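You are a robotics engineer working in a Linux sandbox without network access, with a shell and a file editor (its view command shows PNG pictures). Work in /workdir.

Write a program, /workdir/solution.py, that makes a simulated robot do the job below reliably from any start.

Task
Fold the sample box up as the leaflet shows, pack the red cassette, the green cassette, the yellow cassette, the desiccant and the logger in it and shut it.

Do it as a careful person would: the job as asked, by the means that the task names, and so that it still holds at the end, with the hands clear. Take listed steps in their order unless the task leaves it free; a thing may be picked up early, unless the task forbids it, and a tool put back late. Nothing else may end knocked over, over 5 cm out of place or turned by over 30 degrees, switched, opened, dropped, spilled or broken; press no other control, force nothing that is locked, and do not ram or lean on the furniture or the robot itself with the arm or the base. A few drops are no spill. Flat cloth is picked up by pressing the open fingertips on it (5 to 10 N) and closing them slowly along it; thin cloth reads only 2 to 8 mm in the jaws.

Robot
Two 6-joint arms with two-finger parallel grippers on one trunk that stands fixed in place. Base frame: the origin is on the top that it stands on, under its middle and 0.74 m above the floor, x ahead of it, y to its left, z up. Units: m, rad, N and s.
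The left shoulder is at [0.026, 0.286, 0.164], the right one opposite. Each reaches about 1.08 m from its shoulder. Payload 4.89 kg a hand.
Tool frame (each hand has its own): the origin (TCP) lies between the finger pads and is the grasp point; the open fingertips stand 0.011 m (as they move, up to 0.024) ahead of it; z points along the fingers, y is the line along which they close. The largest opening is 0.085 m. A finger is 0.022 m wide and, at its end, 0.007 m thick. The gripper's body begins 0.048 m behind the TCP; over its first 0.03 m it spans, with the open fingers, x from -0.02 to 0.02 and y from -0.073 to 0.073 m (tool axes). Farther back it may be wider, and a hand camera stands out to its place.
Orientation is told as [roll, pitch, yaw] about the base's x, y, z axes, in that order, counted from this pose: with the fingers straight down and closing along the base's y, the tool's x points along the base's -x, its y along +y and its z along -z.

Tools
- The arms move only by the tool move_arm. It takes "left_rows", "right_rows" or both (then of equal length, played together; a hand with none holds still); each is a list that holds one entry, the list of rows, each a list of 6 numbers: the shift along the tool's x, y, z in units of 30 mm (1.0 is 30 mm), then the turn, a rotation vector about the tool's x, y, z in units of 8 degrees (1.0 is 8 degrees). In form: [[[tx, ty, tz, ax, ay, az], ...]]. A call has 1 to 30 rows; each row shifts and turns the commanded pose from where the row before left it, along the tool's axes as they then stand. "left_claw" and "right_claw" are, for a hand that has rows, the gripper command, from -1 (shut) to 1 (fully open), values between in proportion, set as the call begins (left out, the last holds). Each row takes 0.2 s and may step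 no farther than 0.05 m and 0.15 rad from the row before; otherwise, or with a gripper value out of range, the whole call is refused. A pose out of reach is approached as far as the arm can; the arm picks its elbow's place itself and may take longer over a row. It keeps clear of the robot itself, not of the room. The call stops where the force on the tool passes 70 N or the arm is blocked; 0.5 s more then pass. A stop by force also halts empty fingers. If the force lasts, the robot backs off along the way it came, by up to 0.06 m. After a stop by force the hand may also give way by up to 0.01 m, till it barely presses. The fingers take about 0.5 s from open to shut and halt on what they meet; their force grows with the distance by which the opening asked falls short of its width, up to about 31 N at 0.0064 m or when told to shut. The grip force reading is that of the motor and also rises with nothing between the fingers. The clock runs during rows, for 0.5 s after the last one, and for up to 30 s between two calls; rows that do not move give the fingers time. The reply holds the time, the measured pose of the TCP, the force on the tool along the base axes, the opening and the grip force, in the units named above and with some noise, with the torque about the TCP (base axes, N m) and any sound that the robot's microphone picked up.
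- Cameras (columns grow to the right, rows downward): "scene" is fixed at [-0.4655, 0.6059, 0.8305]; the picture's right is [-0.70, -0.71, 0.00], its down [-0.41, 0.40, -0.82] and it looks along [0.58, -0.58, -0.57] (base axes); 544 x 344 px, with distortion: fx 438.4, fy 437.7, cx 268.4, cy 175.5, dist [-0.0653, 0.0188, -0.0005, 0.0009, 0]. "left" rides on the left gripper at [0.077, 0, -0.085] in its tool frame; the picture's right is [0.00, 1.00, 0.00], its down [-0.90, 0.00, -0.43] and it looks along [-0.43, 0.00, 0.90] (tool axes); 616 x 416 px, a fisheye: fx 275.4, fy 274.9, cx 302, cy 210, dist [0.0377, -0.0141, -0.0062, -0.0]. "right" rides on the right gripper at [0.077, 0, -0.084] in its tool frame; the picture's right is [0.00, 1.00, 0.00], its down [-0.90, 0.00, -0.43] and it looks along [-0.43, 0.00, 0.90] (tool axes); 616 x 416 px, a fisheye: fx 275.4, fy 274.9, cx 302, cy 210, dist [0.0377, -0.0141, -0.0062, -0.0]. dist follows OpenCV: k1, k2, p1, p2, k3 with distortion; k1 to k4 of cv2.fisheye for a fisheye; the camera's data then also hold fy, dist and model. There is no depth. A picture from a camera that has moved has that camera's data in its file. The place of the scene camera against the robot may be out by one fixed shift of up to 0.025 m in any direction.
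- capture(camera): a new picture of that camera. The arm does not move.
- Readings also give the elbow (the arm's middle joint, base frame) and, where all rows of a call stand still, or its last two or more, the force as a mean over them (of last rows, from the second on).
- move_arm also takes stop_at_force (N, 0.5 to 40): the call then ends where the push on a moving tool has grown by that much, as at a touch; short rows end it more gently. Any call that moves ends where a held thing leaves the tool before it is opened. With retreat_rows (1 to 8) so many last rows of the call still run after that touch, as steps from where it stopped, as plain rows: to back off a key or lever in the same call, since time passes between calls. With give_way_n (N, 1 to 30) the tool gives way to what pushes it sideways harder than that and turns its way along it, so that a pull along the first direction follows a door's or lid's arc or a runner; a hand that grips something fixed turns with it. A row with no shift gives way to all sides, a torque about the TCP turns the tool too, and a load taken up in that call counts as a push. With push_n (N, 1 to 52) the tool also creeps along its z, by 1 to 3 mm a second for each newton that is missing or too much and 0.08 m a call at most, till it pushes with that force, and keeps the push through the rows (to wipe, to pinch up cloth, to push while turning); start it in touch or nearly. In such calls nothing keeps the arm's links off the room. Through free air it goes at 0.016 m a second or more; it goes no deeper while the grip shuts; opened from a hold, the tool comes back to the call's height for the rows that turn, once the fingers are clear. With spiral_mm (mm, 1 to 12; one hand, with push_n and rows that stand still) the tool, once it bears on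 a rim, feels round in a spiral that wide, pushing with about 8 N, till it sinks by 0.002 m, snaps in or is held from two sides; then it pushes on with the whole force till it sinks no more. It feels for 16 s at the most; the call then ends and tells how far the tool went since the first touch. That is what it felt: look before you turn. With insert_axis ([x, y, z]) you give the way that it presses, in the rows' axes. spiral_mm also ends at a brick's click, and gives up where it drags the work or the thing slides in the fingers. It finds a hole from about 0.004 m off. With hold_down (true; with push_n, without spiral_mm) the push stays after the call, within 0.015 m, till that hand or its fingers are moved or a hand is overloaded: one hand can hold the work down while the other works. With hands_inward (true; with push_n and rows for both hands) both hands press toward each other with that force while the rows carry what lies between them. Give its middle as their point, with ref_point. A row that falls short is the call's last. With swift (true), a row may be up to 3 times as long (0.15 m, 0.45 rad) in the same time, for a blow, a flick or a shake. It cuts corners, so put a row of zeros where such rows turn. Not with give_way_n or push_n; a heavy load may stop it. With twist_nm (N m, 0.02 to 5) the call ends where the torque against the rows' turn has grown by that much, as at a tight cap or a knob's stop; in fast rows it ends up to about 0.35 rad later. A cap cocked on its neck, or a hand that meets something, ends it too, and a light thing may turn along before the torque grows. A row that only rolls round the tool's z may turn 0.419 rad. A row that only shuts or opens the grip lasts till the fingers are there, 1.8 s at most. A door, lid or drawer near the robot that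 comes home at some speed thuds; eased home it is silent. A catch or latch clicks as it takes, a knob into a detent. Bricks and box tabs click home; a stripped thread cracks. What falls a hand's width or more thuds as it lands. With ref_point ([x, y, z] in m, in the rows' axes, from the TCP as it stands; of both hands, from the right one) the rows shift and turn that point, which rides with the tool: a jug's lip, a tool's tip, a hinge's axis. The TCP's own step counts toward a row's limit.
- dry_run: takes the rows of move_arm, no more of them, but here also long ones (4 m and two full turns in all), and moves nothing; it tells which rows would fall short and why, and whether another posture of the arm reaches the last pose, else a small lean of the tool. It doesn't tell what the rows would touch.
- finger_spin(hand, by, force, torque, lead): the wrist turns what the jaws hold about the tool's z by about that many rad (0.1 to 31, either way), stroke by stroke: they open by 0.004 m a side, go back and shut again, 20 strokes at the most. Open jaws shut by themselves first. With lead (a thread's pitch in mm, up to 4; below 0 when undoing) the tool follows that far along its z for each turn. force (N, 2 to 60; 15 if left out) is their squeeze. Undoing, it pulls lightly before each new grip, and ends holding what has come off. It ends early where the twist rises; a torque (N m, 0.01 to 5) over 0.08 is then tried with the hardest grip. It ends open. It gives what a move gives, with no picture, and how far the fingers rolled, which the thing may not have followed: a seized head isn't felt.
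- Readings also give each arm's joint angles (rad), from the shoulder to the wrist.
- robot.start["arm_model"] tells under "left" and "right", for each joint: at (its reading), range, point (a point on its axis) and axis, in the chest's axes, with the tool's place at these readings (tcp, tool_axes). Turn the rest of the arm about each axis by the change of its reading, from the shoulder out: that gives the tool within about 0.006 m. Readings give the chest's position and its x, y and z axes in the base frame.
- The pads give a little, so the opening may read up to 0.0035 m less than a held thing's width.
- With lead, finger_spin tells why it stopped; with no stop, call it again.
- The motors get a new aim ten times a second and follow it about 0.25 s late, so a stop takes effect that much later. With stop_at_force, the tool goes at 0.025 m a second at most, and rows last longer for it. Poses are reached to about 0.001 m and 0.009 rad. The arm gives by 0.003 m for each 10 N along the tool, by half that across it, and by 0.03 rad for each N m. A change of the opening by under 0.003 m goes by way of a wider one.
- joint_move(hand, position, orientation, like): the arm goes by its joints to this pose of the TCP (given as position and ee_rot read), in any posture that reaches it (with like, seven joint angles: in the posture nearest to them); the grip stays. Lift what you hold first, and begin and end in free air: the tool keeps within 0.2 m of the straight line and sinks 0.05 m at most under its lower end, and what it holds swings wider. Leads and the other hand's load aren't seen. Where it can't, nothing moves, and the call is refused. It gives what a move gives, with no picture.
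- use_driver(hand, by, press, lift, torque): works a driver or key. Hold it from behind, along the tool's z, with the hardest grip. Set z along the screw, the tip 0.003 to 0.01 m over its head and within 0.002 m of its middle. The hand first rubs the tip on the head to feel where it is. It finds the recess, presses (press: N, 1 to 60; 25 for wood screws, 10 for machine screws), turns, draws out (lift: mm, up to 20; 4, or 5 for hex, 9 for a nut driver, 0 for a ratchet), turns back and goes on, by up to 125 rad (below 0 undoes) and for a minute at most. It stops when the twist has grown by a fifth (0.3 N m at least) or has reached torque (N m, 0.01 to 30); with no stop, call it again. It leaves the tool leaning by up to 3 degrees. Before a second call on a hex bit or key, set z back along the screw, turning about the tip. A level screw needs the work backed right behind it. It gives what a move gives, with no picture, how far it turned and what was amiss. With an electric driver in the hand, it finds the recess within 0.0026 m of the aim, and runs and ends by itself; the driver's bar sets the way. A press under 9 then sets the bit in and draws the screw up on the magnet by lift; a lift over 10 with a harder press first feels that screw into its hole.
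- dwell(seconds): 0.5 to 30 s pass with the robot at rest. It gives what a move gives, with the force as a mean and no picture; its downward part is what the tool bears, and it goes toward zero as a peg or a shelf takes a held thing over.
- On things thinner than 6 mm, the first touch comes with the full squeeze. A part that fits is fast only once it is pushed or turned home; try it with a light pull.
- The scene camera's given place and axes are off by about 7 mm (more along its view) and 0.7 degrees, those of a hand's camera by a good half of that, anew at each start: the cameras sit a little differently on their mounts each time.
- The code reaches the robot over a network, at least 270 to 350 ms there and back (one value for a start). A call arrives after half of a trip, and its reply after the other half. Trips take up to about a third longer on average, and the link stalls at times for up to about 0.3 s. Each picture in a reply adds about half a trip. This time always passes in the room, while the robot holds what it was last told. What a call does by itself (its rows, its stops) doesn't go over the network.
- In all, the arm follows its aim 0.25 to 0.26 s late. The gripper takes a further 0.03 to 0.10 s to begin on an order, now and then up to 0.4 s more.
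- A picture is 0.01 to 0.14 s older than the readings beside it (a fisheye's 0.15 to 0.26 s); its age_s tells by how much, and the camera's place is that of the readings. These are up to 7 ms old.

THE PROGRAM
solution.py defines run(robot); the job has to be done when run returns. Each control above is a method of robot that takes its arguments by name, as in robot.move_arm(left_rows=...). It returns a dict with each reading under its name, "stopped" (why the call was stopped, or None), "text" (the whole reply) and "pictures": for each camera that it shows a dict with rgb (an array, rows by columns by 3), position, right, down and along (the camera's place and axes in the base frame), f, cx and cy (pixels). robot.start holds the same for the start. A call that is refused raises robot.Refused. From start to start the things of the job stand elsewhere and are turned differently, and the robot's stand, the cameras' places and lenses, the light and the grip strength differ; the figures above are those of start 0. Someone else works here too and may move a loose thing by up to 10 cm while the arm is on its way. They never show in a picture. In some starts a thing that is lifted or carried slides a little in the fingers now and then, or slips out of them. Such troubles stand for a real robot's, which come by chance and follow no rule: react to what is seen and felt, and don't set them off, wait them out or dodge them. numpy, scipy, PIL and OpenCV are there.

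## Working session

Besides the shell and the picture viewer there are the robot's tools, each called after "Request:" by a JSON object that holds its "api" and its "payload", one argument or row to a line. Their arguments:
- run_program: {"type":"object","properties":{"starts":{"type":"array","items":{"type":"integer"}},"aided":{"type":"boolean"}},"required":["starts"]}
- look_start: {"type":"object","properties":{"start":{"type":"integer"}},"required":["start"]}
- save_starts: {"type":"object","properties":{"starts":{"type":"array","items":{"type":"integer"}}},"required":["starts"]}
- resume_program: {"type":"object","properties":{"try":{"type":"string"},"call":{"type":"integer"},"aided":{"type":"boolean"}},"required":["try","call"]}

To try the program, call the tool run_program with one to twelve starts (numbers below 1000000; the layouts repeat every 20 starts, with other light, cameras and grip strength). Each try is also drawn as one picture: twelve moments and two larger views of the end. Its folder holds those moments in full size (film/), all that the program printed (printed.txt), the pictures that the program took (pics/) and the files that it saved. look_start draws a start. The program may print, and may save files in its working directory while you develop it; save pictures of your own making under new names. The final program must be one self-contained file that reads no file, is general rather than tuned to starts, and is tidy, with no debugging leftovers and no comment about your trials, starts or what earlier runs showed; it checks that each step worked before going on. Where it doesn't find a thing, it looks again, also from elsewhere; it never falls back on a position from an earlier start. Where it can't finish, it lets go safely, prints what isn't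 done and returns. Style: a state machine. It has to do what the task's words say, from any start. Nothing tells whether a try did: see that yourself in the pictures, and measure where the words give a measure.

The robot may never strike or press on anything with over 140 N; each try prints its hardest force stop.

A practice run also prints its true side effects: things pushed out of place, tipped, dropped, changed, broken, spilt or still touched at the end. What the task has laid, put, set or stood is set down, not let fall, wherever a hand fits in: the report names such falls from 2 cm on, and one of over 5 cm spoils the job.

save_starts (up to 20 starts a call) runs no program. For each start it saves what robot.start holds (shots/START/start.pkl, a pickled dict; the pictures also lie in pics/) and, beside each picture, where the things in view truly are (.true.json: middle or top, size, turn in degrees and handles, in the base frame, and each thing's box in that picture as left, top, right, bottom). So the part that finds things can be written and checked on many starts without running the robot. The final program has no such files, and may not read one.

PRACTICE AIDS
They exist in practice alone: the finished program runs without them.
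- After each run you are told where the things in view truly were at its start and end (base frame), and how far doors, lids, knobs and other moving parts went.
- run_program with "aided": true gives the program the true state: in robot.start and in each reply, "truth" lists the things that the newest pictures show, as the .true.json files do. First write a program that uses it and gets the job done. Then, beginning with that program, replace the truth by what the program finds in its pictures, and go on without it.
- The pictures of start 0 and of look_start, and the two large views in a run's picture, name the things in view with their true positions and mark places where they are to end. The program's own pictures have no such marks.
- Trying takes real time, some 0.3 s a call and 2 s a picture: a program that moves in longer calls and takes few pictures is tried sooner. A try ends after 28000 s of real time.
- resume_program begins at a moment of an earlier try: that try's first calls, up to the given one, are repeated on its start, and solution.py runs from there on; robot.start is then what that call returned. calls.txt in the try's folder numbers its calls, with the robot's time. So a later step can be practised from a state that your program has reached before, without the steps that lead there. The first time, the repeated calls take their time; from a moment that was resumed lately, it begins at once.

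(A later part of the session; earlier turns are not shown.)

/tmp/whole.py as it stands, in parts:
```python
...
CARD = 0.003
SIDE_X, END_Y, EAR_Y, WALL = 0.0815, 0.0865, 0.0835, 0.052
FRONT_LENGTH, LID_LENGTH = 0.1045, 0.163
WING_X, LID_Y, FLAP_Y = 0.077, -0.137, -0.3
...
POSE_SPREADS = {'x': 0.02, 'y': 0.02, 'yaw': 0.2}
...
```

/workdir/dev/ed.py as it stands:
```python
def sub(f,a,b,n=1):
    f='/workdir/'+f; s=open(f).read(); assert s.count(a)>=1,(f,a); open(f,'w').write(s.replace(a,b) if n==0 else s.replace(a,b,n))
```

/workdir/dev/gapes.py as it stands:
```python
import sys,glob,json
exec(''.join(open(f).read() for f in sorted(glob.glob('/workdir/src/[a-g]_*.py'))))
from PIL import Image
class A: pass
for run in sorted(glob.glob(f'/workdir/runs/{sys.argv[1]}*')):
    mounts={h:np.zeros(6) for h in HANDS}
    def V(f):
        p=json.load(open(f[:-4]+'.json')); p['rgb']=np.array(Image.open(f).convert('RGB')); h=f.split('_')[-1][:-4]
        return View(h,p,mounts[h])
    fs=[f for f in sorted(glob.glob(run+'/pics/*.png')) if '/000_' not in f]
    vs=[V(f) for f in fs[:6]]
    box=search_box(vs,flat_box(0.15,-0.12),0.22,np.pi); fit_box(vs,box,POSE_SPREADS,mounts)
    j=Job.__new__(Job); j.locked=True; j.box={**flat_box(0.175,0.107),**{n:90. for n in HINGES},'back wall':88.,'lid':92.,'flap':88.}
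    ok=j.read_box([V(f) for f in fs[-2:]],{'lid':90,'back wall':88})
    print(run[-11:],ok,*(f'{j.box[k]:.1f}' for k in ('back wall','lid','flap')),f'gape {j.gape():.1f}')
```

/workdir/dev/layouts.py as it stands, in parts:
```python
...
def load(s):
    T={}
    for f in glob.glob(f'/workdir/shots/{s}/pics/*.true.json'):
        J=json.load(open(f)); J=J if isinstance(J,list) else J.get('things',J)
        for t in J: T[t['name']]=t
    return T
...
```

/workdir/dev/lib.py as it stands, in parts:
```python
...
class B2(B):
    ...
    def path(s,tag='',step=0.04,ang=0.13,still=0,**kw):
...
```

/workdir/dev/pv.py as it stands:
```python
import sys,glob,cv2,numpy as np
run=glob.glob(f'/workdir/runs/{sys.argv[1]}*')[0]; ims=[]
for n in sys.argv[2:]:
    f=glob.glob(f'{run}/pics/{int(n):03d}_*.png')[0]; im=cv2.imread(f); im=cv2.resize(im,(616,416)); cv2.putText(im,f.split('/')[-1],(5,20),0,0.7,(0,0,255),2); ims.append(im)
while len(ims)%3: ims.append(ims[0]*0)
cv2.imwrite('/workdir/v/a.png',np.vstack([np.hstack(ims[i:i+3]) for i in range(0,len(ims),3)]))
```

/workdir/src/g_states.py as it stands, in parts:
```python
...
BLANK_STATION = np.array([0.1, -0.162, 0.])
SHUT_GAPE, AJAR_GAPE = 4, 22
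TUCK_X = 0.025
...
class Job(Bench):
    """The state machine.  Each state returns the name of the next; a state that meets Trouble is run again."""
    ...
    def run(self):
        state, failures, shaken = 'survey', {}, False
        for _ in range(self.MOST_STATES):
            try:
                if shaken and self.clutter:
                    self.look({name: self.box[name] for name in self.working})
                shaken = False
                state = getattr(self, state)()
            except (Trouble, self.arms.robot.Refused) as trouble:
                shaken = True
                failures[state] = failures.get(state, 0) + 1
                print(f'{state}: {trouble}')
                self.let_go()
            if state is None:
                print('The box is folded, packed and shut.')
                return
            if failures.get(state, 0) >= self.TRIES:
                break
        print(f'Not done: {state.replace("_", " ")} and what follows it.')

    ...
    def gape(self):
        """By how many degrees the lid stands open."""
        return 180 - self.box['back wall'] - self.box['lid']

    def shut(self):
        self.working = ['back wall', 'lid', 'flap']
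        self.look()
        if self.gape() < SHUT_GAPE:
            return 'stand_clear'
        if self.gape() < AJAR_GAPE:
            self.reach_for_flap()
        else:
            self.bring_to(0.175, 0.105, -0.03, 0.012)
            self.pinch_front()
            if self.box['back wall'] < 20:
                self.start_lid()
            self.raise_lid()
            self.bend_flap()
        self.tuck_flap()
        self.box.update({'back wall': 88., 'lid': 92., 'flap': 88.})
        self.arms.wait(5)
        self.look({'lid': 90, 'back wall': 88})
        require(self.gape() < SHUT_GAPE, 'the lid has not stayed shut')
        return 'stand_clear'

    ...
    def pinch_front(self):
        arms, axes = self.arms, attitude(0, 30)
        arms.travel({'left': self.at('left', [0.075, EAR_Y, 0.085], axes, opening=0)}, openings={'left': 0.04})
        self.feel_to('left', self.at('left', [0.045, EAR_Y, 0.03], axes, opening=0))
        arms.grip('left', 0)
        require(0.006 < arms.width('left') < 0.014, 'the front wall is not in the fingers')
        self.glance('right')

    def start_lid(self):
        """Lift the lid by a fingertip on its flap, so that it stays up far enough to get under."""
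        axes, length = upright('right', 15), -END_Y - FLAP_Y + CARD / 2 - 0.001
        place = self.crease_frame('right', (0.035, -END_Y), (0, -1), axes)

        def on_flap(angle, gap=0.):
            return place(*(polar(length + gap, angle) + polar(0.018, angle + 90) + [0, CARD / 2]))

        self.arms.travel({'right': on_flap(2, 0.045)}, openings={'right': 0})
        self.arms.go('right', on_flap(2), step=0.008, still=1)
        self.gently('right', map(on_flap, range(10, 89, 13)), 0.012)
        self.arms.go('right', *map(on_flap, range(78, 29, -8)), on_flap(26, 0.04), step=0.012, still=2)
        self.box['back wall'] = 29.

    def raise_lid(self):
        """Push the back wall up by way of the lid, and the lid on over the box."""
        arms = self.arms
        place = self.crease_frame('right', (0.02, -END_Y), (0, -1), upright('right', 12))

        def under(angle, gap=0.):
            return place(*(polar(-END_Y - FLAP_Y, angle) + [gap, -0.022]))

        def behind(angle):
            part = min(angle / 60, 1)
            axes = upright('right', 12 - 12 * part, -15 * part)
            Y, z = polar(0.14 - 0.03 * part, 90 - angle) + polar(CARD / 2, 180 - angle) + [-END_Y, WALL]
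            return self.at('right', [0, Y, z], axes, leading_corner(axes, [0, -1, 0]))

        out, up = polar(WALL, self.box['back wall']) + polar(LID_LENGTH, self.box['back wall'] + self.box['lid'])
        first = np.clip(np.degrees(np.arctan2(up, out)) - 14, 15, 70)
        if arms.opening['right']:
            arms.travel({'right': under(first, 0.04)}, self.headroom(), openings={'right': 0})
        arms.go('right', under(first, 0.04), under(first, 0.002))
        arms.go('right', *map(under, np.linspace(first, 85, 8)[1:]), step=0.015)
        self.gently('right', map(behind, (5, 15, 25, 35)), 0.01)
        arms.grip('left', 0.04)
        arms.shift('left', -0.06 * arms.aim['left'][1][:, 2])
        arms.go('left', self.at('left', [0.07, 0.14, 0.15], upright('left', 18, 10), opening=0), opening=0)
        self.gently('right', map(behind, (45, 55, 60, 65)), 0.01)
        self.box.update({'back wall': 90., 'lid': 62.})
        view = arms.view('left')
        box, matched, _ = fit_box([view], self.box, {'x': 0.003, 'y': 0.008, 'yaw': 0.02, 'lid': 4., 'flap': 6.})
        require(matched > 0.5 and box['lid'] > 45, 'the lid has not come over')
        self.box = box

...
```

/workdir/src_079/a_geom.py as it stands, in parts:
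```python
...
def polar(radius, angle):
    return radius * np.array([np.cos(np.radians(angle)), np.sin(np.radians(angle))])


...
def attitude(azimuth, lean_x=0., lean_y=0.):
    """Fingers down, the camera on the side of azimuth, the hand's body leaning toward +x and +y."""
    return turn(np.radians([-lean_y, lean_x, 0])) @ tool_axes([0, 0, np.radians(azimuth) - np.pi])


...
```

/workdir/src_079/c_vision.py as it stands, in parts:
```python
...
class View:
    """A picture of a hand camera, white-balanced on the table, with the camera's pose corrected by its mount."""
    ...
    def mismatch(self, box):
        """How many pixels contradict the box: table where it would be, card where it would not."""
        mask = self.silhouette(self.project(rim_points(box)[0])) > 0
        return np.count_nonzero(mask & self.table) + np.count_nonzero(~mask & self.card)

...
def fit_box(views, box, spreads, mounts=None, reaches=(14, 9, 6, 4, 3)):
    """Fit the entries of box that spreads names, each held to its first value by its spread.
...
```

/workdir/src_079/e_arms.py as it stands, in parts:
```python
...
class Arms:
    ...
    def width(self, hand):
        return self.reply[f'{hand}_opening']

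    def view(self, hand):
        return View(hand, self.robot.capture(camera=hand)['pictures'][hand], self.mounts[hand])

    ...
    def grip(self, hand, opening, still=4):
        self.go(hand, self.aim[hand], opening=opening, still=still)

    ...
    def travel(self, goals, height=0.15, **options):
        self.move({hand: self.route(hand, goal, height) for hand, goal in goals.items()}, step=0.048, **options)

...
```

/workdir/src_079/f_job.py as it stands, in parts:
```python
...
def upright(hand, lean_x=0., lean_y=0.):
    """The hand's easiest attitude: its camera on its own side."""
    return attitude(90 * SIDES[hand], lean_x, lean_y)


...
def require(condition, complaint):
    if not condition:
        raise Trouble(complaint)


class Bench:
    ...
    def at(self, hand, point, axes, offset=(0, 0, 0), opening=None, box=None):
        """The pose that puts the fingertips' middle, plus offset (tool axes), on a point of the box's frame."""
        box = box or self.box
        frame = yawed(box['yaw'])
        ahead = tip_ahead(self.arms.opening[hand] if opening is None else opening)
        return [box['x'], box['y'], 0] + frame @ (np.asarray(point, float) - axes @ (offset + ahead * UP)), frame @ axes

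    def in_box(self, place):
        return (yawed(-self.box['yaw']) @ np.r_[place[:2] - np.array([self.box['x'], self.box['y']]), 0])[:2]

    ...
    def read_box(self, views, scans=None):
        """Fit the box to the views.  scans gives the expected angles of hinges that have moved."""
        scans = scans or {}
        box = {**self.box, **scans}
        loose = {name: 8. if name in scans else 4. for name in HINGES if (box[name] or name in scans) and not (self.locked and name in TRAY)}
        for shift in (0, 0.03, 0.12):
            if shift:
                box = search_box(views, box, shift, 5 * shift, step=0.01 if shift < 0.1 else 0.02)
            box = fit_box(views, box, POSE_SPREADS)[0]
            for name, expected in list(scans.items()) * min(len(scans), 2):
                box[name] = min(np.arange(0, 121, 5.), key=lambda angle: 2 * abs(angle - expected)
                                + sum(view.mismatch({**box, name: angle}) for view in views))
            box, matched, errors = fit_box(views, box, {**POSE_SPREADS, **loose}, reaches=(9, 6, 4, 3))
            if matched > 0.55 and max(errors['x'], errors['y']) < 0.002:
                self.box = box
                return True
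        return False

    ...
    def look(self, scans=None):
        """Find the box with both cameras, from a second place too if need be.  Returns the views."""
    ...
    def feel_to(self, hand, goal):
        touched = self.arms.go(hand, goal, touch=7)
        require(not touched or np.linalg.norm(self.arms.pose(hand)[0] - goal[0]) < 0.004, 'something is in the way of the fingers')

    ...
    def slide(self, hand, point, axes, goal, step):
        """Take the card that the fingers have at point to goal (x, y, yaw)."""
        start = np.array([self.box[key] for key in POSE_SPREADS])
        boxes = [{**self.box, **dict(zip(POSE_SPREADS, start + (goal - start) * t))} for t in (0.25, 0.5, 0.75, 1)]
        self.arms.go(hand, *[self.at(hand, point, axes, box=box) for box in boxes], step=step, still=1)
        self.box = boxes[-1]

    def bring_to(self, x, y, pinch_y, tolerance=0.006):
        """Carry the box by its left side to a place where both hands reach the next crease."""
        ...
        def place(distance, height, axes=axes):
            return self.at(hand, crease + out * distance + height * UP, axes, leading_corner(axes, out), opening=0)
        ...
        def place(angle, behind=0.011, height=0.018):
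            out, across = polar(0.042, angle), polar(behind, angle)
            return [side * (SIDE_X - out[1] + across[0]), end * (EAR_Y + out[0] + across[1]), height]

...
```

```bash
cd /workdir && cat src/c_vision.py src/d_items.py; ls runs/083_start81/caps runs/083_start81/pics | head -70 | tr '\n' ' '
```

```text
# ---------------------------------------------------------------- vision

POSE_SPREADS = {'x': 0.02, 'y': 0.02, 'yaw': 0.2}


class View:
    """A picture of a hand camera, white-balanced on the table, with the camera's pose corrected by its mount."""

    def __init__(self, hand, picture, mount):
        self.hand, self.picture = hand, picture
        self.set_mount(mount)
        rgb = picture['rgb'].astype(np.float32)
        soft = cv2.GaussianBlur(rgb, (0, 0), 0.8) + 4
        red, blue = np.log(soft[..., 0] / soft[..., 1]), np.log(soft[..., 2] / soft[..., 1])
        grey = soft[..., 1] > 0.4 * np.percentile(soft[..., 1], 90)
        cast = np.zeros(2)
        for width in (0.2, 0.12, 0.06):
            near = grey & (np.hypot(red - cast[0], blue - cast[1]) < width)
            if near.sum() > 100:
                cast = np.array([np.median(red[near]), np.median(blue[near])])
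        self.gain = np.exp([-cast[0], 0, -cast[1]]).astype(np.float32)
        red, blue = red - cast[0], blue - cast[1]
        warm = red - blue
        self.light = soft[..., 1] / np.median(soft[..., 1][near if near.any() else grey])
        self.warmth = rgb[..., 0] * self.gain[0] - rgb[..., 2] * self.gain[2]
        self.card = (warm > 0.27) & (warm < 1.25) & (red > 0.05) & (red < 0.55) & (blue < -0.1) & (self.light > 0.1)
        self.table = (np.abs(warm) < 0.2) & (np.abs(red) < 0.15) & (self.light > 0.33)

    @property
    def rgb(self):
        return self.picture['rgb'] * self.gain

    def set_mount(self, mount):
        """mount: shift (m) and turn (rad) of the camera, in its own axes."""
        axes = np.column_stack([self.picture[k] for k in ('right', 'down', 'along')])
        self.position = np.asarray(self.picture['position']) + axes @ mount[:3]
        self.axes = axes @ turn(mount[3:])

    def bend(self, angle):
        k, a2 = self.picture['dist'], angle * angle
        return angle * (1 + a2 * (k[0] + a2 * (k[1] + a2 * (k[2] + a2 * k[3]))))

    def project(self, points):
        p = self.picture
        q = (np.asarray(points) - self.position) @ self.axes
        r = np.hypot(q[..., 0], q[..., 1]) + 1e-12
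        angle = np.arctan2(r, q[..., 2])
        scale = (self.bend(np.minimum(angle, 1.3)) + np.maximum(angle - 1.3, 0)) / r
        return np.stack([q[..., 0] * scale * p['f'] + p['cx'], q[..., 1] * scale * p['fy'] + p['cy']], -1)

    def on_level(self, pixel, height):
        """The point at this height that a pixel shows."""
        p = self.picture
        u = np.array([(pixel[0] - p['cx']) / p['f'], (pixel[1] - p['cy']) / p['fy']])
        bent = angle = np.linalg.norm(u) + 1e-9
        for _ in range(5):
            angle += bent - self.bend(angle)
        ray = self.axes @ np.r_[u / bent * np.sin(angle), np.cos(angle)]
        return self.position + ray * (self.position[2] - height) / max(-ray[2], 0.05)

    @staticmethod
    def sample(image, pixels, smooth=False):
        maps = np.asarray(pixels, np.float32)
        return cv2.remap(np.asarray(image, np.float32), maps[..., 0], maps[..., 1], cv2.INTER_LINEAR if smooth else cv2.INTER_NEAREST)

    def silhouette(self, pixels):
        """The mask that the projected rim points cover."""
        mask = np.zeros(self.card.shape, np.uint8)
        fixed = np.round(pixels * 16).astype(np.int32)
        first = 0
        for points, _ in RIMS.values():
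            under, upper = fixed[:, first:first + len(points)]
            first += len(points)
            for face in (under, upper, (under + upper) // 2):
                cv2.fillPoly(mask, [face], 1, shift=4)
        return mask

    def mismatch(self, box):
        """How many pixels contradict the box: table where it would be, card where it would not."""
        mask = self.silhouette(self.project(rim_points(box)[0])) > 0
        return np.count_nonzero(mask & self.table) + np.count_nonzero(~mask & self.card)

    def edges(self, box, reach):
        """Match the box's silhouette with card-to-table edges within reach (px) along its normals.

        Returns the faces and indices of the matched rim points, their normals, the edges' places along
        those normals, and how many silhouette points were neither hidden nor out of the picture.
        """
        points, along = rim_points(box)
        pixels = self.project(points)
        mask = self.silhouette(pixels)
        tangent = self.project(points[0] + 0.001 * along) - pixels[0]
        length = np.linalg.norm(tangent, axis=1)
        normal = tangent[:, ::-1] * [1, -1] / (length[:, None] + 1e-9)
        found = []
        for n in (normal, -normal):
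            face = np.argmax((pixels * n).sum(-1), axis=0)
            start = pixels[face, np.arange(len(n))]
            cover = self.sample(mask, start[:, None] + n[:, None] * np.array([-3, -1.5, 2, 3.5, 5])[:, None])
            index = np.flatnonzero((cover[:, :2].min(1) > 0) & (cover[:, 2:].max(1) == 0) & (length > 0.1))
            found.append((face[index], index, n[index], start[index]))
        face, index, normal, start = (np.concatenate(part) for part in zip(*found))
        if len(index) == 0:
            return face, index, normal, np.zeros(0), 0
        steps = np.arange(-reach - 3, reach + 3.1, 0.5)
        line = start[:, None] + normal[:, None] * steps[:, None]
        card, table = self.sample(self.card, line) > 0, self.sample(self.table, line) > 0
        warmth = self.sample(self.warmth, line, smooth=True)
        inner, outer = warmth[:, 1:-11], warmth[:, 11:-1]
        drop = np.where(card[:, 1:-11] & table[:, 11:-1] & table[:, 12:], warmth[:, 4:-8] - warmth[:, 8:-4], 0)
        peak = (drop > 6) & (drop >= ndimage.maximum_filter1d(drop, 9, axis=1))
        at = np.argmin(np.where(peak, np.abs(steps[6:-6]), 1e9), axis=1)
        row = np.arange(len(at))
        high, low = inner[row, at], outer[row, at]
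        share = (warmth[row[:, None], at[:, None] + np.arange(2, 11)] - low[:, None]) / np.maximum(high - low, 1)[:, None]
        offset = steps[at + 2] - 0.25 + 0.5 * np.clip(share, 0, 1).sum(1)
        ok = peak[row, at]
        middle = len(steps) // 2
        plain = (card | table)[:, [middle - 6, middle + 6]].all(1)
        place = (start * normal).sum(1) + offset
        return face[ok], index[ok], normal[ok], place[ok], np.count_nonzero(plain | ok)


def fit_box(views, box, spreads, mounts=None, reaches=(14, 9, 6, 4, 3)):
    """Fit the entries of box that spreads names, each held to its first value by its spread.

    With mounts (a dict by hand) the cameras' mounts are fitted too, in place.
    Returns the box, the share of its visible silhouette that was matched and the entries' standard errors.
    """
    names = list(spreads)
    hands = sorted({view.hand for view in views}) if mounts else []
    scale = np.array([spreads[name] for name in names] + ([0.004] * 3 + [0.007] * 3) * len(hands))
    first = np.array([box[name] for name in names] + [0.] * 6 * len(hands))
    x = (np.concatenate([first[:len(names)]] + [mounts[hand] for hand in hands]) - first) / scale

    def unpack(x):
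        values = first + x * scale
        for k, hand in enumerate(hands):
            mounts[hand] = values[len(names) + 6 * k:][:6]
        for view in views if hands else []:
            view.set_mount(mounts[view.hand])
        return {**box, **dict(zip(names, values))}

    def misses(x):
        points = rim_points(unpack(x))[0]
        return np.concatenate([(view.project(points[face, index]) * normal).sum(1) - place
                               for view, (face, index, normal, place, _) in zip(views, matches)])

    for reach in reaches:
        current = unpack(x)
        matches = [view.edges(current, reach) for view in views]
        miss = misses(x)
        slope = np.column_stack([(misses(x + 1e-3 * e) - miss) / 1e-3 for e in np.eye(len(x))])
        step = np.zeros(len(x))
        for width in np.array([1, 0.5, 0.25, 0.25, 0.25]) * reach:
            weight = 0.5 / (1 + ((miss + slope @ step) / width) ** 2) ** 2
            normal_matrix = slope.T @ (weight[:, None] * slope) + np.eye(len(x))
            step = -np.linalg.solve(normal_matrix, slope.T @ (weight * miss) + x)
        x = x + step
    matched = np.count_nonzero(np.abs(misses(x)) < 1.5)
    errors = dict(zip(names, np.sqrt(np.diag(np.linalg.inv(normal_matrix))) * scale))
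    return unpack(x), matched / max(sum(match[4] for match in matches), 30), errors


def search_box(views, box, shift, swing, step=0.02):
    """The pose within shift (m) and swing (rad) of box at which its panels and surroundings best match."""
    inside = []
    for name, (R, t) in place_panels({**box, 'x': 0., 'y': 0., 'yaw': 0.}).items():
        points = RIMS[name][0][1::6]
        middle = RIMS[name][0].mean(0)
        inside.append((middle + (points - middle) * 0.75) @ R.T + t)
    inside = np.vstack(inside)
    ground = np.mgrid[-0.2:0.21:0.025, -0.4:0.27:0.025, 0:1:2].reshape(3, -1).T
    gap = np.min(np.linalg.norm(ground[:, None, :2] - inside[:, :2], axis=2) - 0.7 * inside[:, 2], axis=1)
    around = ground[(gap > 0.028) & (gap < 0.06) & ((np.abs(ground[:, 0]) > SIDE_X) | (np.abs(ground[:, 1] + 0.1) > 0.2))]
    points = np.vstack([inside, around]).astype(np.float32)
    sign = np.r_[np.full(len(inside), 1 / len(inside)), np.full(len(around), -1 / len(around))]
    offsets = np.mgrid[-shift:shift + 1e-6:step, -shift:shift + 1e-6:step, 0:1:2].reshape(3, -1).T + [box['x'], box['y'], 0]
    evidence = [view.card.astype(np.float32) - view.table for view in views]
    tried = []
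    for yaw in box['yaw'] + np.arange(-swing, swing + 1e-6, step * 8):
        placed = offsets[:, None] + points @ yawed(yaw).T
        score = sum(view.sample(shown, view.project(placed)) for view, shown in zip(views, evidence)) @ sign
        k = np.argmax(score)
        tried.append((score[k], {**box, 'x': offsets[k, 0], 'y': offsets[k, 1], 'yaw': wrap(yaw)}))
    tried.sort(key=lambda entry: -entry[0])
    fitted = [fit_box(views, guess, POSE_SPREADS, reaches=(20, 20, 14, 9, 6))[0] for _, guess in tried[:4]]
    return min(fitted, key=lambda guess: sum(view.mismatch(guess) for view in views))


# ---------------------------------------------------------------- the things on the table

def disc(radius, height):
    return np.array([[*polar(radius, angle), height] for angle in range(0, 360, 15)])


def block(length, width, height):
    return np.array([[x * length / 2, y * width / 2, z] for x in (-1, 1) for y in (-1, 1) for z in (0, height)])


def coloured(middle, spread, vivid):
    """A function that marks the pixels of a view that have this hue."""
    def marks(view):
        hue, saturation, _ = cv2.split(cv2.cvtColor(cv2.GaussianBlur(view.rgb, (0, 0), 0.6), cv2.COLOR_RGB2HSV))
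        return (np.abs((hue - middle + 180) % 360 - 180) < spread) & (saturation > vivid) & (view.light > 0.13)
    return marks


def pale(view):
    """Marks broad colourless patches that are brighter than what lies around them."""
    around = cv2.medianBlur(np.clip(view.light * 100, 0, 255).astype(np.uint8), 91) / 100
    return ndimage.binary_opening(view.table & (view.light > 1.22 * around), np.ones((9, 9)))


class Item:
    """A thing to pack: its size, its place in the box and its looks, each a colour and the shape of that part.

    The first look is that of the thing standing upright; the others count once it has fallen over.
    """

    def __init__(self, name, looks, width, height, slot, oblong=False):
        self.name, self.looks, self.width, self.height = name, looks, width, height
        self.slot, self.oblong = slot, oblong
        self.place, self.yaw, self.packed, self.fallen = None, 0., False, False
        self.tried = []      # the grasps that have failed where it now stands

    @staticmethod
    def patches(mask):
        """The pixels of each patch of the mask, with its holes filled."""
        outlines, nesting = cv2.findContours(mask.astype(np.uint8), cv2.RETR_CCOMP, cv2.CHAIN_APPROX_SIMPLE)
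        for k, outline in enumerate(outlines):
            if nesting[0, k, 3] < 0 and 50 < cv2.contourArea(cv2.convexHull(outline)) < 30000:
                yield np.argwhere(cv2.fillConvexPoly(np.zeros(mask.shape, np.uint8), cv2.convexHull(outline), 1))[:, ::-1]

    @staticmethod
    def overlap(view, blob, shape, place, yaw):
        """Shift the shape till its picture is centred on the blob; returns how well they cover each other, and where."""
        middle = shape[:, 2].mean()
        target = view.on_level(blob.mean(0), middle)
        corner = blob.min(0) - 20
        seen = np.zeros(np.ptp(blob, axis=0)[::-1] + 41, bool)
        seen[tuple((blob - corner).T[::-1])] = True
        for _ in range(2):
            hull = cv2.convexHull(view.project(shape @ yawed(yaw).T + [*place, 0]).astype(np.float32))[:, 0]
            moments = cv2.moments(hull)
            centre = np.array([moments['m10'], moments['m01']]) / max(moments['m00'], 1e-6)
            place = place + (target - view.on_level(centre, middle))[:2]
        drawn = cv2.fillConvexPoly(np.zeros(seen.shape, np.uint8), np.round((hull - corner) * 16).astype(np.int32), 1, shift=4) > 0
        common = np.count_nonzero(drawn & seen)
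        return common / (len(blob) + max(moments['m00'], common) - common), place, yaw

    def sightings(self, view, level=0.):
        """(fit, place, yaw) for each patch of the picture that looks like this thing."""
        found = []
        for colour, shape in self.looks if self.fallen else self.looks[:1]:
            shape = shape + level * UP
            for blob in self.patches(colour(view)):
                place = view.on_level(blob.mean(0), shape[:, 2].mean())[:2]
                if not (0 < place[0] < 0.8 and -0.45 < place[1] < 0.56):
                    continue
                fit = self.overlap(view, blob, shape, place, 0.)
                if self.oblong and fit[0] > 0.3:
                    for steps in (np.arange(0, 180, 10), np.arange(-6, 7, 1.5)):
                        fit = max((self.overlap(view, blob, shape, fit[1], fit[2] + np.radians(s)) for s in steps), key=lambda f: f[0])
                if fit[0] > (0.55 if self.fallen else 0.7):
                    found.append(fit)
        return found

    def find(self, views, level=0., near=None, agreeing=1, slope=0.):
        """Set place and yaw to what the views agree on; tells whether the thing was seen.

        Sight lines that are flatter than slope do not count: along them anything looks like a disc.
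        """
        found = [fit for view in views for fit in self.sightings(view, level)
                 if (near is None or np.linalg.norm(fit[1] - near) < 0.03)
                 and view.position[2] > slope * np.linalg.norm(fit[1] - view.position[:2])]
        if not found:
            return False
        weights, places = np.array([fit[0] for fit in found]) ** 6, np.array([fit[1] for fit in found])
        together = np.linalg.norm(places[:, None] - places, axis=2) < 0.012
        weights = weights * together[np.argmax(together @ weights)]
        if np.count_nonzero(weights) < agreeing:
            return False
        self.place, self.yaw = weights @ places / weights.sum(), found[np.argmax(weights)][2]
        return True


LOGGER = block(0.056, 0.034, 0.02)


def packing_list():
    def cassette(name, colour, slot):
        return Item(f'{name} cassette', [(colour, disc(0.0175, 0.027)), (colour, disc(0.0205, 0.03))], 0.041, 0.032, slot)

    blue = coloured(220, 14, 0.3)
    return [
        cassette('red', coloured(358, 16, 0.25), (-0.045, -0.033)),
        cassette('green', coloured(140, 30, 0.2), (0., -0.052)),
        cassette('yellow', coloured(53, 10, 0.25), (0.045, -0.033)),
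        Item('desiccant', [(coloured(26, 13, 0.3), disc(0.012, 0.03)), (pale, disc(0.0145, 0.03))], 0.03, 0.03, (-0.04, 0.03)),
        Item('logger', [(blue, LOGGER), (blue, block(0.056, 0.02, 0.034))], 0.034, 0.02, (0.025, 0.027), oblong=True),
    ]


def contrast(view):
    """How sharply each pixel stands out from its neighbours."""
    shade = np.log(cv2.GaussianBlur(view.rgb, (0, 0), 0.7) + 10)
    return np.abs(shade - cv2.GaussianBlur(shade, (0, 0), 2.5)).max(-1)


def unhidden(views):
    """The pixels that the hand's own dark fingers cover in none of these views."""
    own = np.max([view.light for view in views], axis=0) < 0.35
    return cv2.dilate(own.astype(np.uint8), np.ones((25, 25), np.uint8)) == 0


def find_wall(views):
    """x of the table's far edge, which is the longest line across it."""
    grid = np.moveaxis(np.mgrid[0.45:0.9:0.002, -0.1:0.45:0.005, 0:1:2][..., 0], 0, -1)
    clear = unhidden(views)
    total, count = 0, 0
    for view in views:
        pixels = view.project(grid)
        seen = view.sample(clear, pixels)
        total, count = total + seen * np.minimum(view.sample(contrast(view), pixels, True), 0.1), count + seen
    line = np.median(total / np.maximum(count, 1), axis=1)
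    return grid[np.argmax(ndimage.uniform_filter1d(line, 5)), 0, 0]


class Clutter:
    """The heights of what stands on the table: where in space all views agree on an edge."""

    CELL, CORNER = 0.005, np.array([0.2, -0.35])

    def __init__(self, views, wall, items):
        self.wall = wall
        grid = np.moveaxis(np.mgrid[self.CORNER[0]:wall:self.CELL, self.CORNER[1]:0.55:self.CELL, 0:0.28:self.CELL], 0, -1)
        clear = unhidden(views).astype(np.float32)
        seen, agreed = np.zeros((2, *grid.shape[:3]), np.uint8)
        for view in views:
            away = cv2.distanceTransform((contrast(view) < 0.045).astype(np.uint8), cv2.DIST_L2, 3)
            for k, points in enumerate(grid):
                pixels = view.project(points)
                visible = view.sample(clear, pixels) > 0
                seen[k] += visible
                agreed[k] += visible & (view.sample(away, pixels) <= 0.002 * view.picture['f'] / np.linalg.norm(points - view.position, axis=-1))
        solid = (seen >= 3) & (agreed >= seen - seen // 7)
        groups = ndimage.label(ndimage.binary_dilation(solid))[0]
        solid &= np.isin(groups, groups[..., :20][solid[..., :20]])
        self.places = grid[:, :, 0, :2].copy()
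        self.heights = (solid * (grid[..., 2] + self.CELL)).max(-1)
        self.known = seen[..., 4] >= 3
        for item in items:
            own = np.linalg.norm(self.places - item.place, axis=-1) < item.width / 2 + (0.025 if item.oblong else 0.012)
            self.heights[own & (self.heights < 0.07)] = 0

    def obstacles(self, others, lowest=0.02):
        """Upright posts as rows of x, y, radius, height: the clutter's cells and the other items."""
        standing = self.heights > lowest
        cells = np.column_stack([self.places[standing], np.zeros(standing.sum()), self.heights[standing]])
        things = [[*item.place, 0.033 if item.oblong else item.width / 2, item.height] for item in others]
        return np.vstack([cells, np.reshape(things, (-1, 4))])

    def crowding(self, points, others):
        """How badly these points of the hand intrude on the wall and on what stands around."""
        posts = self.obstacles(others)
        posts = posts[np.linalg.norm(posts[:, :2] - points[:, :2].mean(0), axis=1) < 0.16]
        across = np.linalg.norm(points[:, None, :2] - posts[:, :2], axis=2) - posts[:, 2]
        gap = np.maximum(across, points[:, None, 2] - posts[:, 3]).min(axis=1, initial=1.)
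        return np.mean(np.maximum(0.015 - gap, 0) ** 2) + 30 * np.mean(np.maximum(points[:, 0] - self.wall + 0.008, 0) ** 2)


def hand_outline(opening):
    """Points on the outside of the hand, in the tool's axes from the TCP."""
    half, knuckle = opening / 2, 0.051 + 0.26 * opening
    sections = [(tip_ahead(opening), 0.011, half + 0.007), (0., 0.011, half + 0.008), (-0.018, 0.014, half + 0.018),
                (-0.028, 0.018, half + 0.029), (-0.05, 0.018, knuckle), (-0.075, 0.02, knuckle)]
    points = [[i * x, j * y, z] for z, x, y in sections for i in (-1, 0, 1) for j in (-1, -0.6, 0.6, 1)]
    points += [[*polar(0.048, angle), z] for angle in range(0, 360, 30) for z in (-0.085, -0.14)]
    return np.array(points + [[x, y, -0.08] for x in (0.06, 0.08, 0.1) for y in (-0.02, 0, 0.02)])


runs/083_start81/caps: 100.pkl 124.pkl 149.pkl 150.pkl 33.pkl 4.pkl 5.pkl 58.pkl 59.pkl 65.pkl 66.pkl 70.pkl 71.pkl 80.pkl 81.pkl 85.pkl 86.pkl 9.pkl 95.pkl 96.pkl  runs/083_start81/pics: 509_left.json 509_left.png 510_right.json 510_right.png 514_right.json 514_right.png 539_left.json 539_left.png 565_left.json 565_left.png 566_right.json 566_right.png 572_left.json 572_left.png 573_right.json 573_right.png 577_left.json 577_left.png 578_right.json 578_right.png 587_left.json 587_left.png 588_right.json 588_right.png 592_left.json 592_left.png 593_right.json 593_right.png 603_left.json 603_left.png 604_right.json 604_right.png 608_right.json 608_right.png 633_left.json 633_left.png 658_left.json 658_left.png 659_right.json 659_right.png 
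```

```bash
cd /workdir && python dev/pv.py 083_start81 539 565 566 633 658 659
```

```text
(no output)
```

View /workdir/v/a.png

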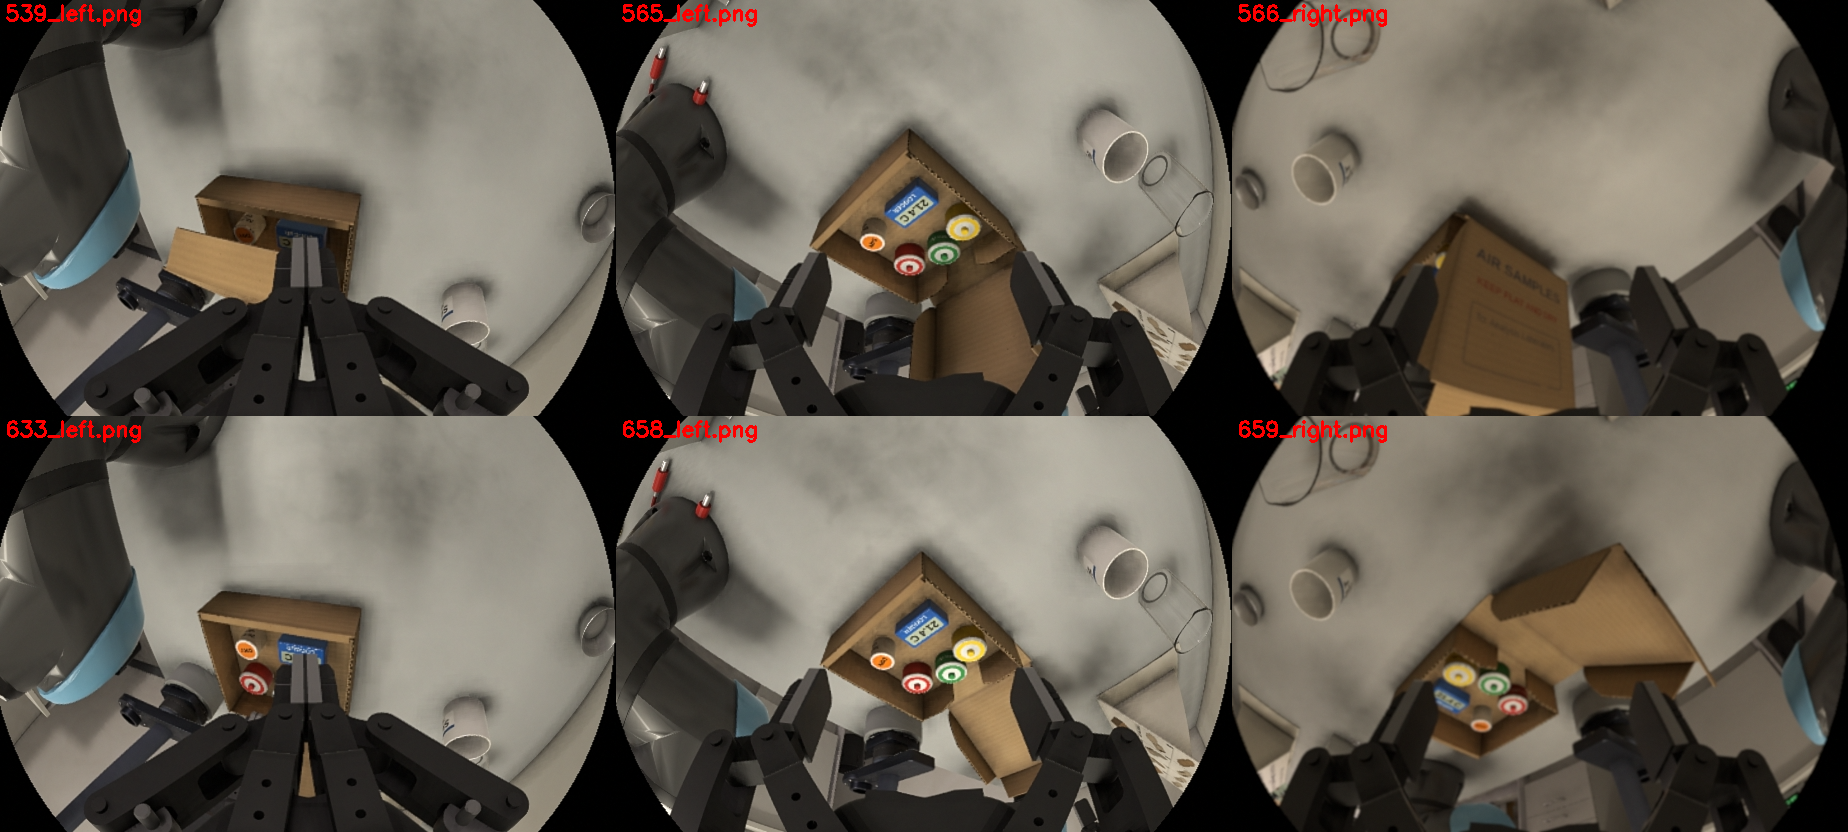

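```bash
cd /workdir && python - <<'E'
import sys; sys.path.insert(0,'dev')
from ed import sub
f='src/f_job.py'
sub(f,"""            box = fit_box(views, box, POSE_SPREADS)[0]
            for name, expected""","""            box = fit_box(views, box, POSE_SPREADS)[0]
            if 'lid' in scans:      # it swings together with the back wall, so the two angles are sought as a pair
                pairs = [{**box, 'back wall': wall, 'lid': lid} for wall in np.arange(0, 91, 10.) for lid in np.arange(0, 91, 10.)]
                box = min(pairs, key=lambda pair: sum(view.mismatch(pair) for view in views))
            for name, expected""")
f='src/g_states.py'
sub(f,"""    def shut(self):
""","""    def lid_end(self):
        \"\"\"How far the lid's end is from the back wall's crease, and at what angle above the table.\"\"\"
        out, up = polar(WALL, self.box['back wall']) + polar(LID_LENGTH, 180 - self.gape())
        return np.hypot(out, up), np.degrees(np.arctan2(up, out))

    def shut(self):
""")
sub(f,"""            self.bring_to(0.175, 0.105, -0.03, 0.012)
            self.pinch_front()
            if self.box['back wall'] < 20:
                self.start_lid()
""","""            flat = self.lid_end()[1] < 20
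            if flat:
                self.bring_to(*SHUT_STATION[:2], -0.03, 0.012)
            self.pinch_front()
            if flat:
                self.start_lid()
""")
sub(f,"""        arms, axes = self.arms, attitude(0, 30)
        arms.travel({'left': self.at('left', [0.075, EAR_Y, 0.085], axes, opening=0)}, openings={'left': 0.04})
        self.feel_to('left', self.at('left', [0.045, EAR_Y, 0.03], axes, opening=0))
        arms.grip('left', 0)
        require(0.006 < arms.width('left') < 0.014, 'the front wall is not in the fingers')
""","""        arms, axes, point = self.arms, attitude(0, 30), [0.045, EAR_Y, 0.03]
        arms.travel({'left': self.at('left', [0.075, EAR_Y, 0.085], axes, opening=0)}, openings={'left': 0.04})
        self.feel_to('left', self.at('left', point, axes, opening=0))
        arms.grip('left', 0)
        require(0.006 < arms.width('left') < 0.014, 'the front wall is not in the fingers')
        if np.linalg.norm(self.in_box(SHUT_STATION)) > 0.012:
            self.slide('left', point, axes, SHUT_STATION, 0.005)
""")
sub(f,"""        self.box['back wall'] = 29.
""","""        self.box.update({'back wall': 29., 'lid': 0.})
""")
sub(f,"""upright('right', 12))

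        def under(angle, gap=0.):
            return place(*(polar(-END_Y - FLAP_Y, angle) + [gap, -0.022]))
""","""upright('right', 12))
        reach, elevation = self.lid_end()

        def under(angle, gap=0.):
            return place(*(polar(reach - CARD / 2, angle) + [gap, -0.022]))
""")
sub(f,"""polar(0.14 - 0.03 * part, 90 - angle)""","""polar((reach - 0.075) * (1 - part) + 0.11 * part, 90 - angle)""")
sub(f,"""        out, up = polar(WALL, self.box['back wall']) + polar(LID_LENGTH, self.box['back wall'] + self.box['lid'])
        first = np.clip(np.degrees(np.arctan2(up, out)) - 14, 15, 70)
""","""        first = np.clip(elevation - 14, 15, 70)
""")
sub(f,"""box['lid'] > 45, 'the lid has not come over')""","""45 < box['lid'] < 76, 'the lid has not come over')""")
sub(f,"SHUT_GAPE, AJAR_GAPE","SHUT_STATION = np.array([0.175, 0.105, 0.])\nSHUT_GAPE, AJAR_GAPE")
sub(f,"""self.look({'lid': 90, 'back wall': 88})""","""self.look({name: self.box[name] for name in self.working})""")
sub('dev/harness.py',"'gape',","'gape','lid_end',")
sub('dev/gapes.py',"{'lid':90,'back wall':88}","{'back wall':88.,'lid':92.,'flap':88.}")
E
python dev/gapes.py 079; python dev/gapes.py 074_start6[0-3]
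cat > dev/g2.py <<'E'
import sys,glob,json,pickle,time
exec(''.join(open(f).read() for f in sorted(glob.glob('/workdir/src/[a-g]_*.py'))))
for run,ns in (('083',(4,58,65,80,95,149)),('082',(43,93))):
  for n in ns:
    cs=[pickle.load(open(glob.glob(f'/workdir/runs/{run}*/caps/{k}.pkl')[0],'rb')) for k in (n,n+1)]
    vs=[View(c['hand'],c['pic'],c['mounts'][c['hand']]) for c in cs]
    for sc in ({'back wall':88.,'lid':92.,'flap':88.},{'back wall':29.,'lid':0.,'flap':57.}):
        j=Job.__new__(Job); j.locked=True; j.box=dict(cs[0]['box']); t=time.time()
        ok=j.read_box(vs,sc); T=cs[1]['T']
        print(run,n,ok,*(f"{j.box[k]:.0f}/{T[k]['now']:.0f}" for k in ('back wall','lid','flap')),f'gape {j.gape():.1f}',f'{time.time()-t:.1f}s')
E
python dev/g2.py
```

```text
079_start72 True 87.6 91.5 90.0 gape 0.9
079_start73 True 89.2 95.6 90.0 gape -4.8
079_start74 True 89.6 90.1 90.0 gape 0.3
079_start75 True 87.5 91.3 90.0 gape 1.2
079_start76 True 87.5 91.9 90.0 gape 0.6
079_start77 True 87.9 91.1 90.0 gape 1.0
079_start78 True 87.7 91.9 90.0 gape 0.4
079_start79 True 87.3 92.2 90.0 gape 0.5
079_start81 True 87.2 78.9 84.7 gape 13.9
079_start84 True 87.4 92.1 90.0 gape 0.6
079_start87 True 88.7 90.3 90.0 gape 1.0
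079_start90 True 88.5 95.6 90.0 gape -4.1
074_start60 True 88.5 90.8 90.0 gape 0.7
074_start61 True 87.9 90.9 90.0 gape 1.2
074_start62 True 89.1 90.3 90.0 gape 0.6
074_start63 True 88.3 90.9 90.0 gape 0.8
083 4 True 3/3 0/-1 55/58 gape 177.2 0.4s
083 4 True 3/3 -0/-1 55/58 gape 177.3 0.4s
083 58 True 52/50 44/45 80/58 gape 84.8 0.4s
083 58 True 51/50 45/45 45/58 gape 84.6 0.4s
083 65 True 52/50 43/45 80/58 gape 84.8 0.4s
083 65 True 51/50 44/45 56/58 gape 84.8 0.4s
083 80 True 15/16 53/50 44/58 gape 112.2 0.4s
083 80 True 15/16 53/50 44/58 gape 112.3 0.4s
083 95 True 15/16 52/49 42/58 gape 112.6 0.4s
083 95 True 15/16 53/49 44/58 gape 112.6 0.4s
083 149 True 3/3 33/34 56/57 gape 143.3 0.4s
083 149 True 3/3 33/34 56/57 gape 143.2 0.4s
082 43 True 49/55 33/34 61/58 gape 98.3 0.4s
082 43 True 49/55 33/34 61/58 gape 98.3 0.4s
082 93 True 88/88 90/93 90/87 gape 1.2 0.4s
082 93 True 88/88 103/93 68/87 gape -11.4 0.4s
```

```bash
cd /workdir && cat > solution.py <<'E'
import sys; sys.path.insert(0,'/workdir/dev')
def run(robot):
    import harness
    def hack(job):
        n=[0]; tuck=job.tuck_flap; on=job.on_flap; go=job.arms.go
        def t():
            n[0]+=1
            if n[0]==1: job.on_flap=lambda g,f,along=0.018,inward=0.: on(g,f,along,-inward*1.0)
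            if n[0]==2:
                job.on_flap=lambda g,f,along=0.018,inward=0.: on(g,f,along,0.)
                job.arms.go=lambda *a,**k: None if k.get('touch')==8 else go(*a,**k)
            try: tuck()
            finally: job.on_flap=on; job.arms.go=go
        job.tuck_flap=t
    harness.dev(robot,resume='/workdir/dev/st81.pkl',stop='stand_clear',hack=hack)
E
```

```text
(no output)
```

Request:
{"api": "resume_program", "payload": {
  "try": "079_start81",
  "call": 448,
  "aided": true
}}

```text
start 81: the program ran to its end; ended at 1382 s after 149 calls; force stops 0; side effects: none; picture: runs/084_start81/film.png
truly, at the start (base frame, m): sample box middle [0.104, -0.228, 0.002], turned -178.0 degrees; red cassette middle [0.287, 0.042, 0.016], turned 123.0 degrees; green cassette middle [0.532, 0.114, 0.016], turned -6.0 degrees; yellow cassette middle [0.54, 0.029, 0.016], turned 153.0 degrees; desiccant middle [0.445, 0.213, 0.015], turned -14.0 degrees; logger middle [0.331, 0.227, 0.01], turned -66.0 degrees; weighing dish middle [0.529, 0.225, 0.012], turned -95.0 degrees; spare beaker middle [0.468, -0.055, 0.048], turned -93.0 degrees; leaflet middle [0.391, -0.446, 0.133], turned -92.0 degrees; salt pot middle [0.409, 0.065, 0.03], turned -79.0 degrees; sample box left side middle [0.211, -0.224, 0.002], turned to 0.0 degrees (shut 90.0, open 0.0); sample box left back ear middle [0.215, -0.335, 0.002], turned to 0.0 degrees (shut 90.0, open 0.0); sample box left front ear middle [0.206, -0.112, 0.002], turned to -0.0 degrees (shut 90.0, open 0.0); sample box left lid wing middle [0.209, -0.446, 0.002], turned to 0.0 degrees (shut 90.0, open 0.0)
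truly, at the end (base frame, m): sample box middle [0.175, 0.125, 0.002], turned 179.0 degrees; sample box wall top middle [0.177, 0.208, 0.052], turned to 89.1 degrees (shut 90.0, open 0.0); sample box left lid wing middle [0.252, 0.119, 0.032], turned to 90.5 degrees (shut 90.0, open 0.0); sample box lid flap middle [0.177, 0.2, 0.03], turned to 86.9 degrees (shut 90.0, open 0.0); sample box left side middle [0.257, 0.123, 0.027], turned to 89.5 degrees (shut 90.0, open 0.0); sample box inner wall middle [0.177, 0.204, 0.027], turned to 90.1 degrees (shut 90.0, open 0.0); sample box front wall middle [0.177, 0.211, 0.027], turned to 89.4 degrees (shut 90.0, open 0.0); sample box lid middle [0.175, 0.118, 0.051], turned to 92.8 degrees (shut 90.0, open 0.0); sample box back wall middle [0.173, 0.037, 0.027], turned to 87.5 degrees (shut 90.0, open 0.0); sample box right side middle [0.094, 0.127, 0.027], turned to 90.2 degrees (shut 90.0, open 0.0); spare beaker middle [0.468, -0.055, 0.048], turned -93.0 degrees; salt pot middle [0.409, 0.065, 0.03], turned -79.0 degrees; weighing dish middle [0.529, 0.225, 0.012], turned -95.0 degrees; leaflet middle [0.391, -0.446, 0.133], turned -92.0 degrees
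truly, parts that move: sample box left side turns from 90 (shut) to 0 (open) degrees: 0 at the start, 0 to 89.9 on the way, 89.5 at the end; sample box left back ear turns from 90 (shut) to 0 (open) degrees: 0 at the start, 0 to 90 on the way, 89.4 at the end; sample box left front ear turns from 90 (shut) to 0 (open) degrees: -0 at the start, -0 to -0 on the way, -0 at the end; sample box left lid wing turns from 90 (shut) to 0 (open) degrees: 0 at the start, 0 to 92.3 on the way, 90.5 at the end; sample box wall top turns from 90 (shut) to 0 (open) degrees: 91.7 at the start, 89.1 to 91.9 on the way, 89.1 at the end; sample box front wall turns from 90 (shut) to 0 (open) degrees: 89.4 at the start, 89.4 to 90.5 on the way, 89.4 at the end; sample box inner wall turns from 90 (shut) to 0 (open) degrees: 87.5 at the start, 87.5 to 90.1 on the way, 90.1 at the end; sample box lid turns from 90 (shut) to 0 (open) degrees: -0.9 at the start, -1.1 to 92.8 on the way, 92.8 at the end
shut: the lid has not stayed shut
shut: the lid has not stayed shut
```

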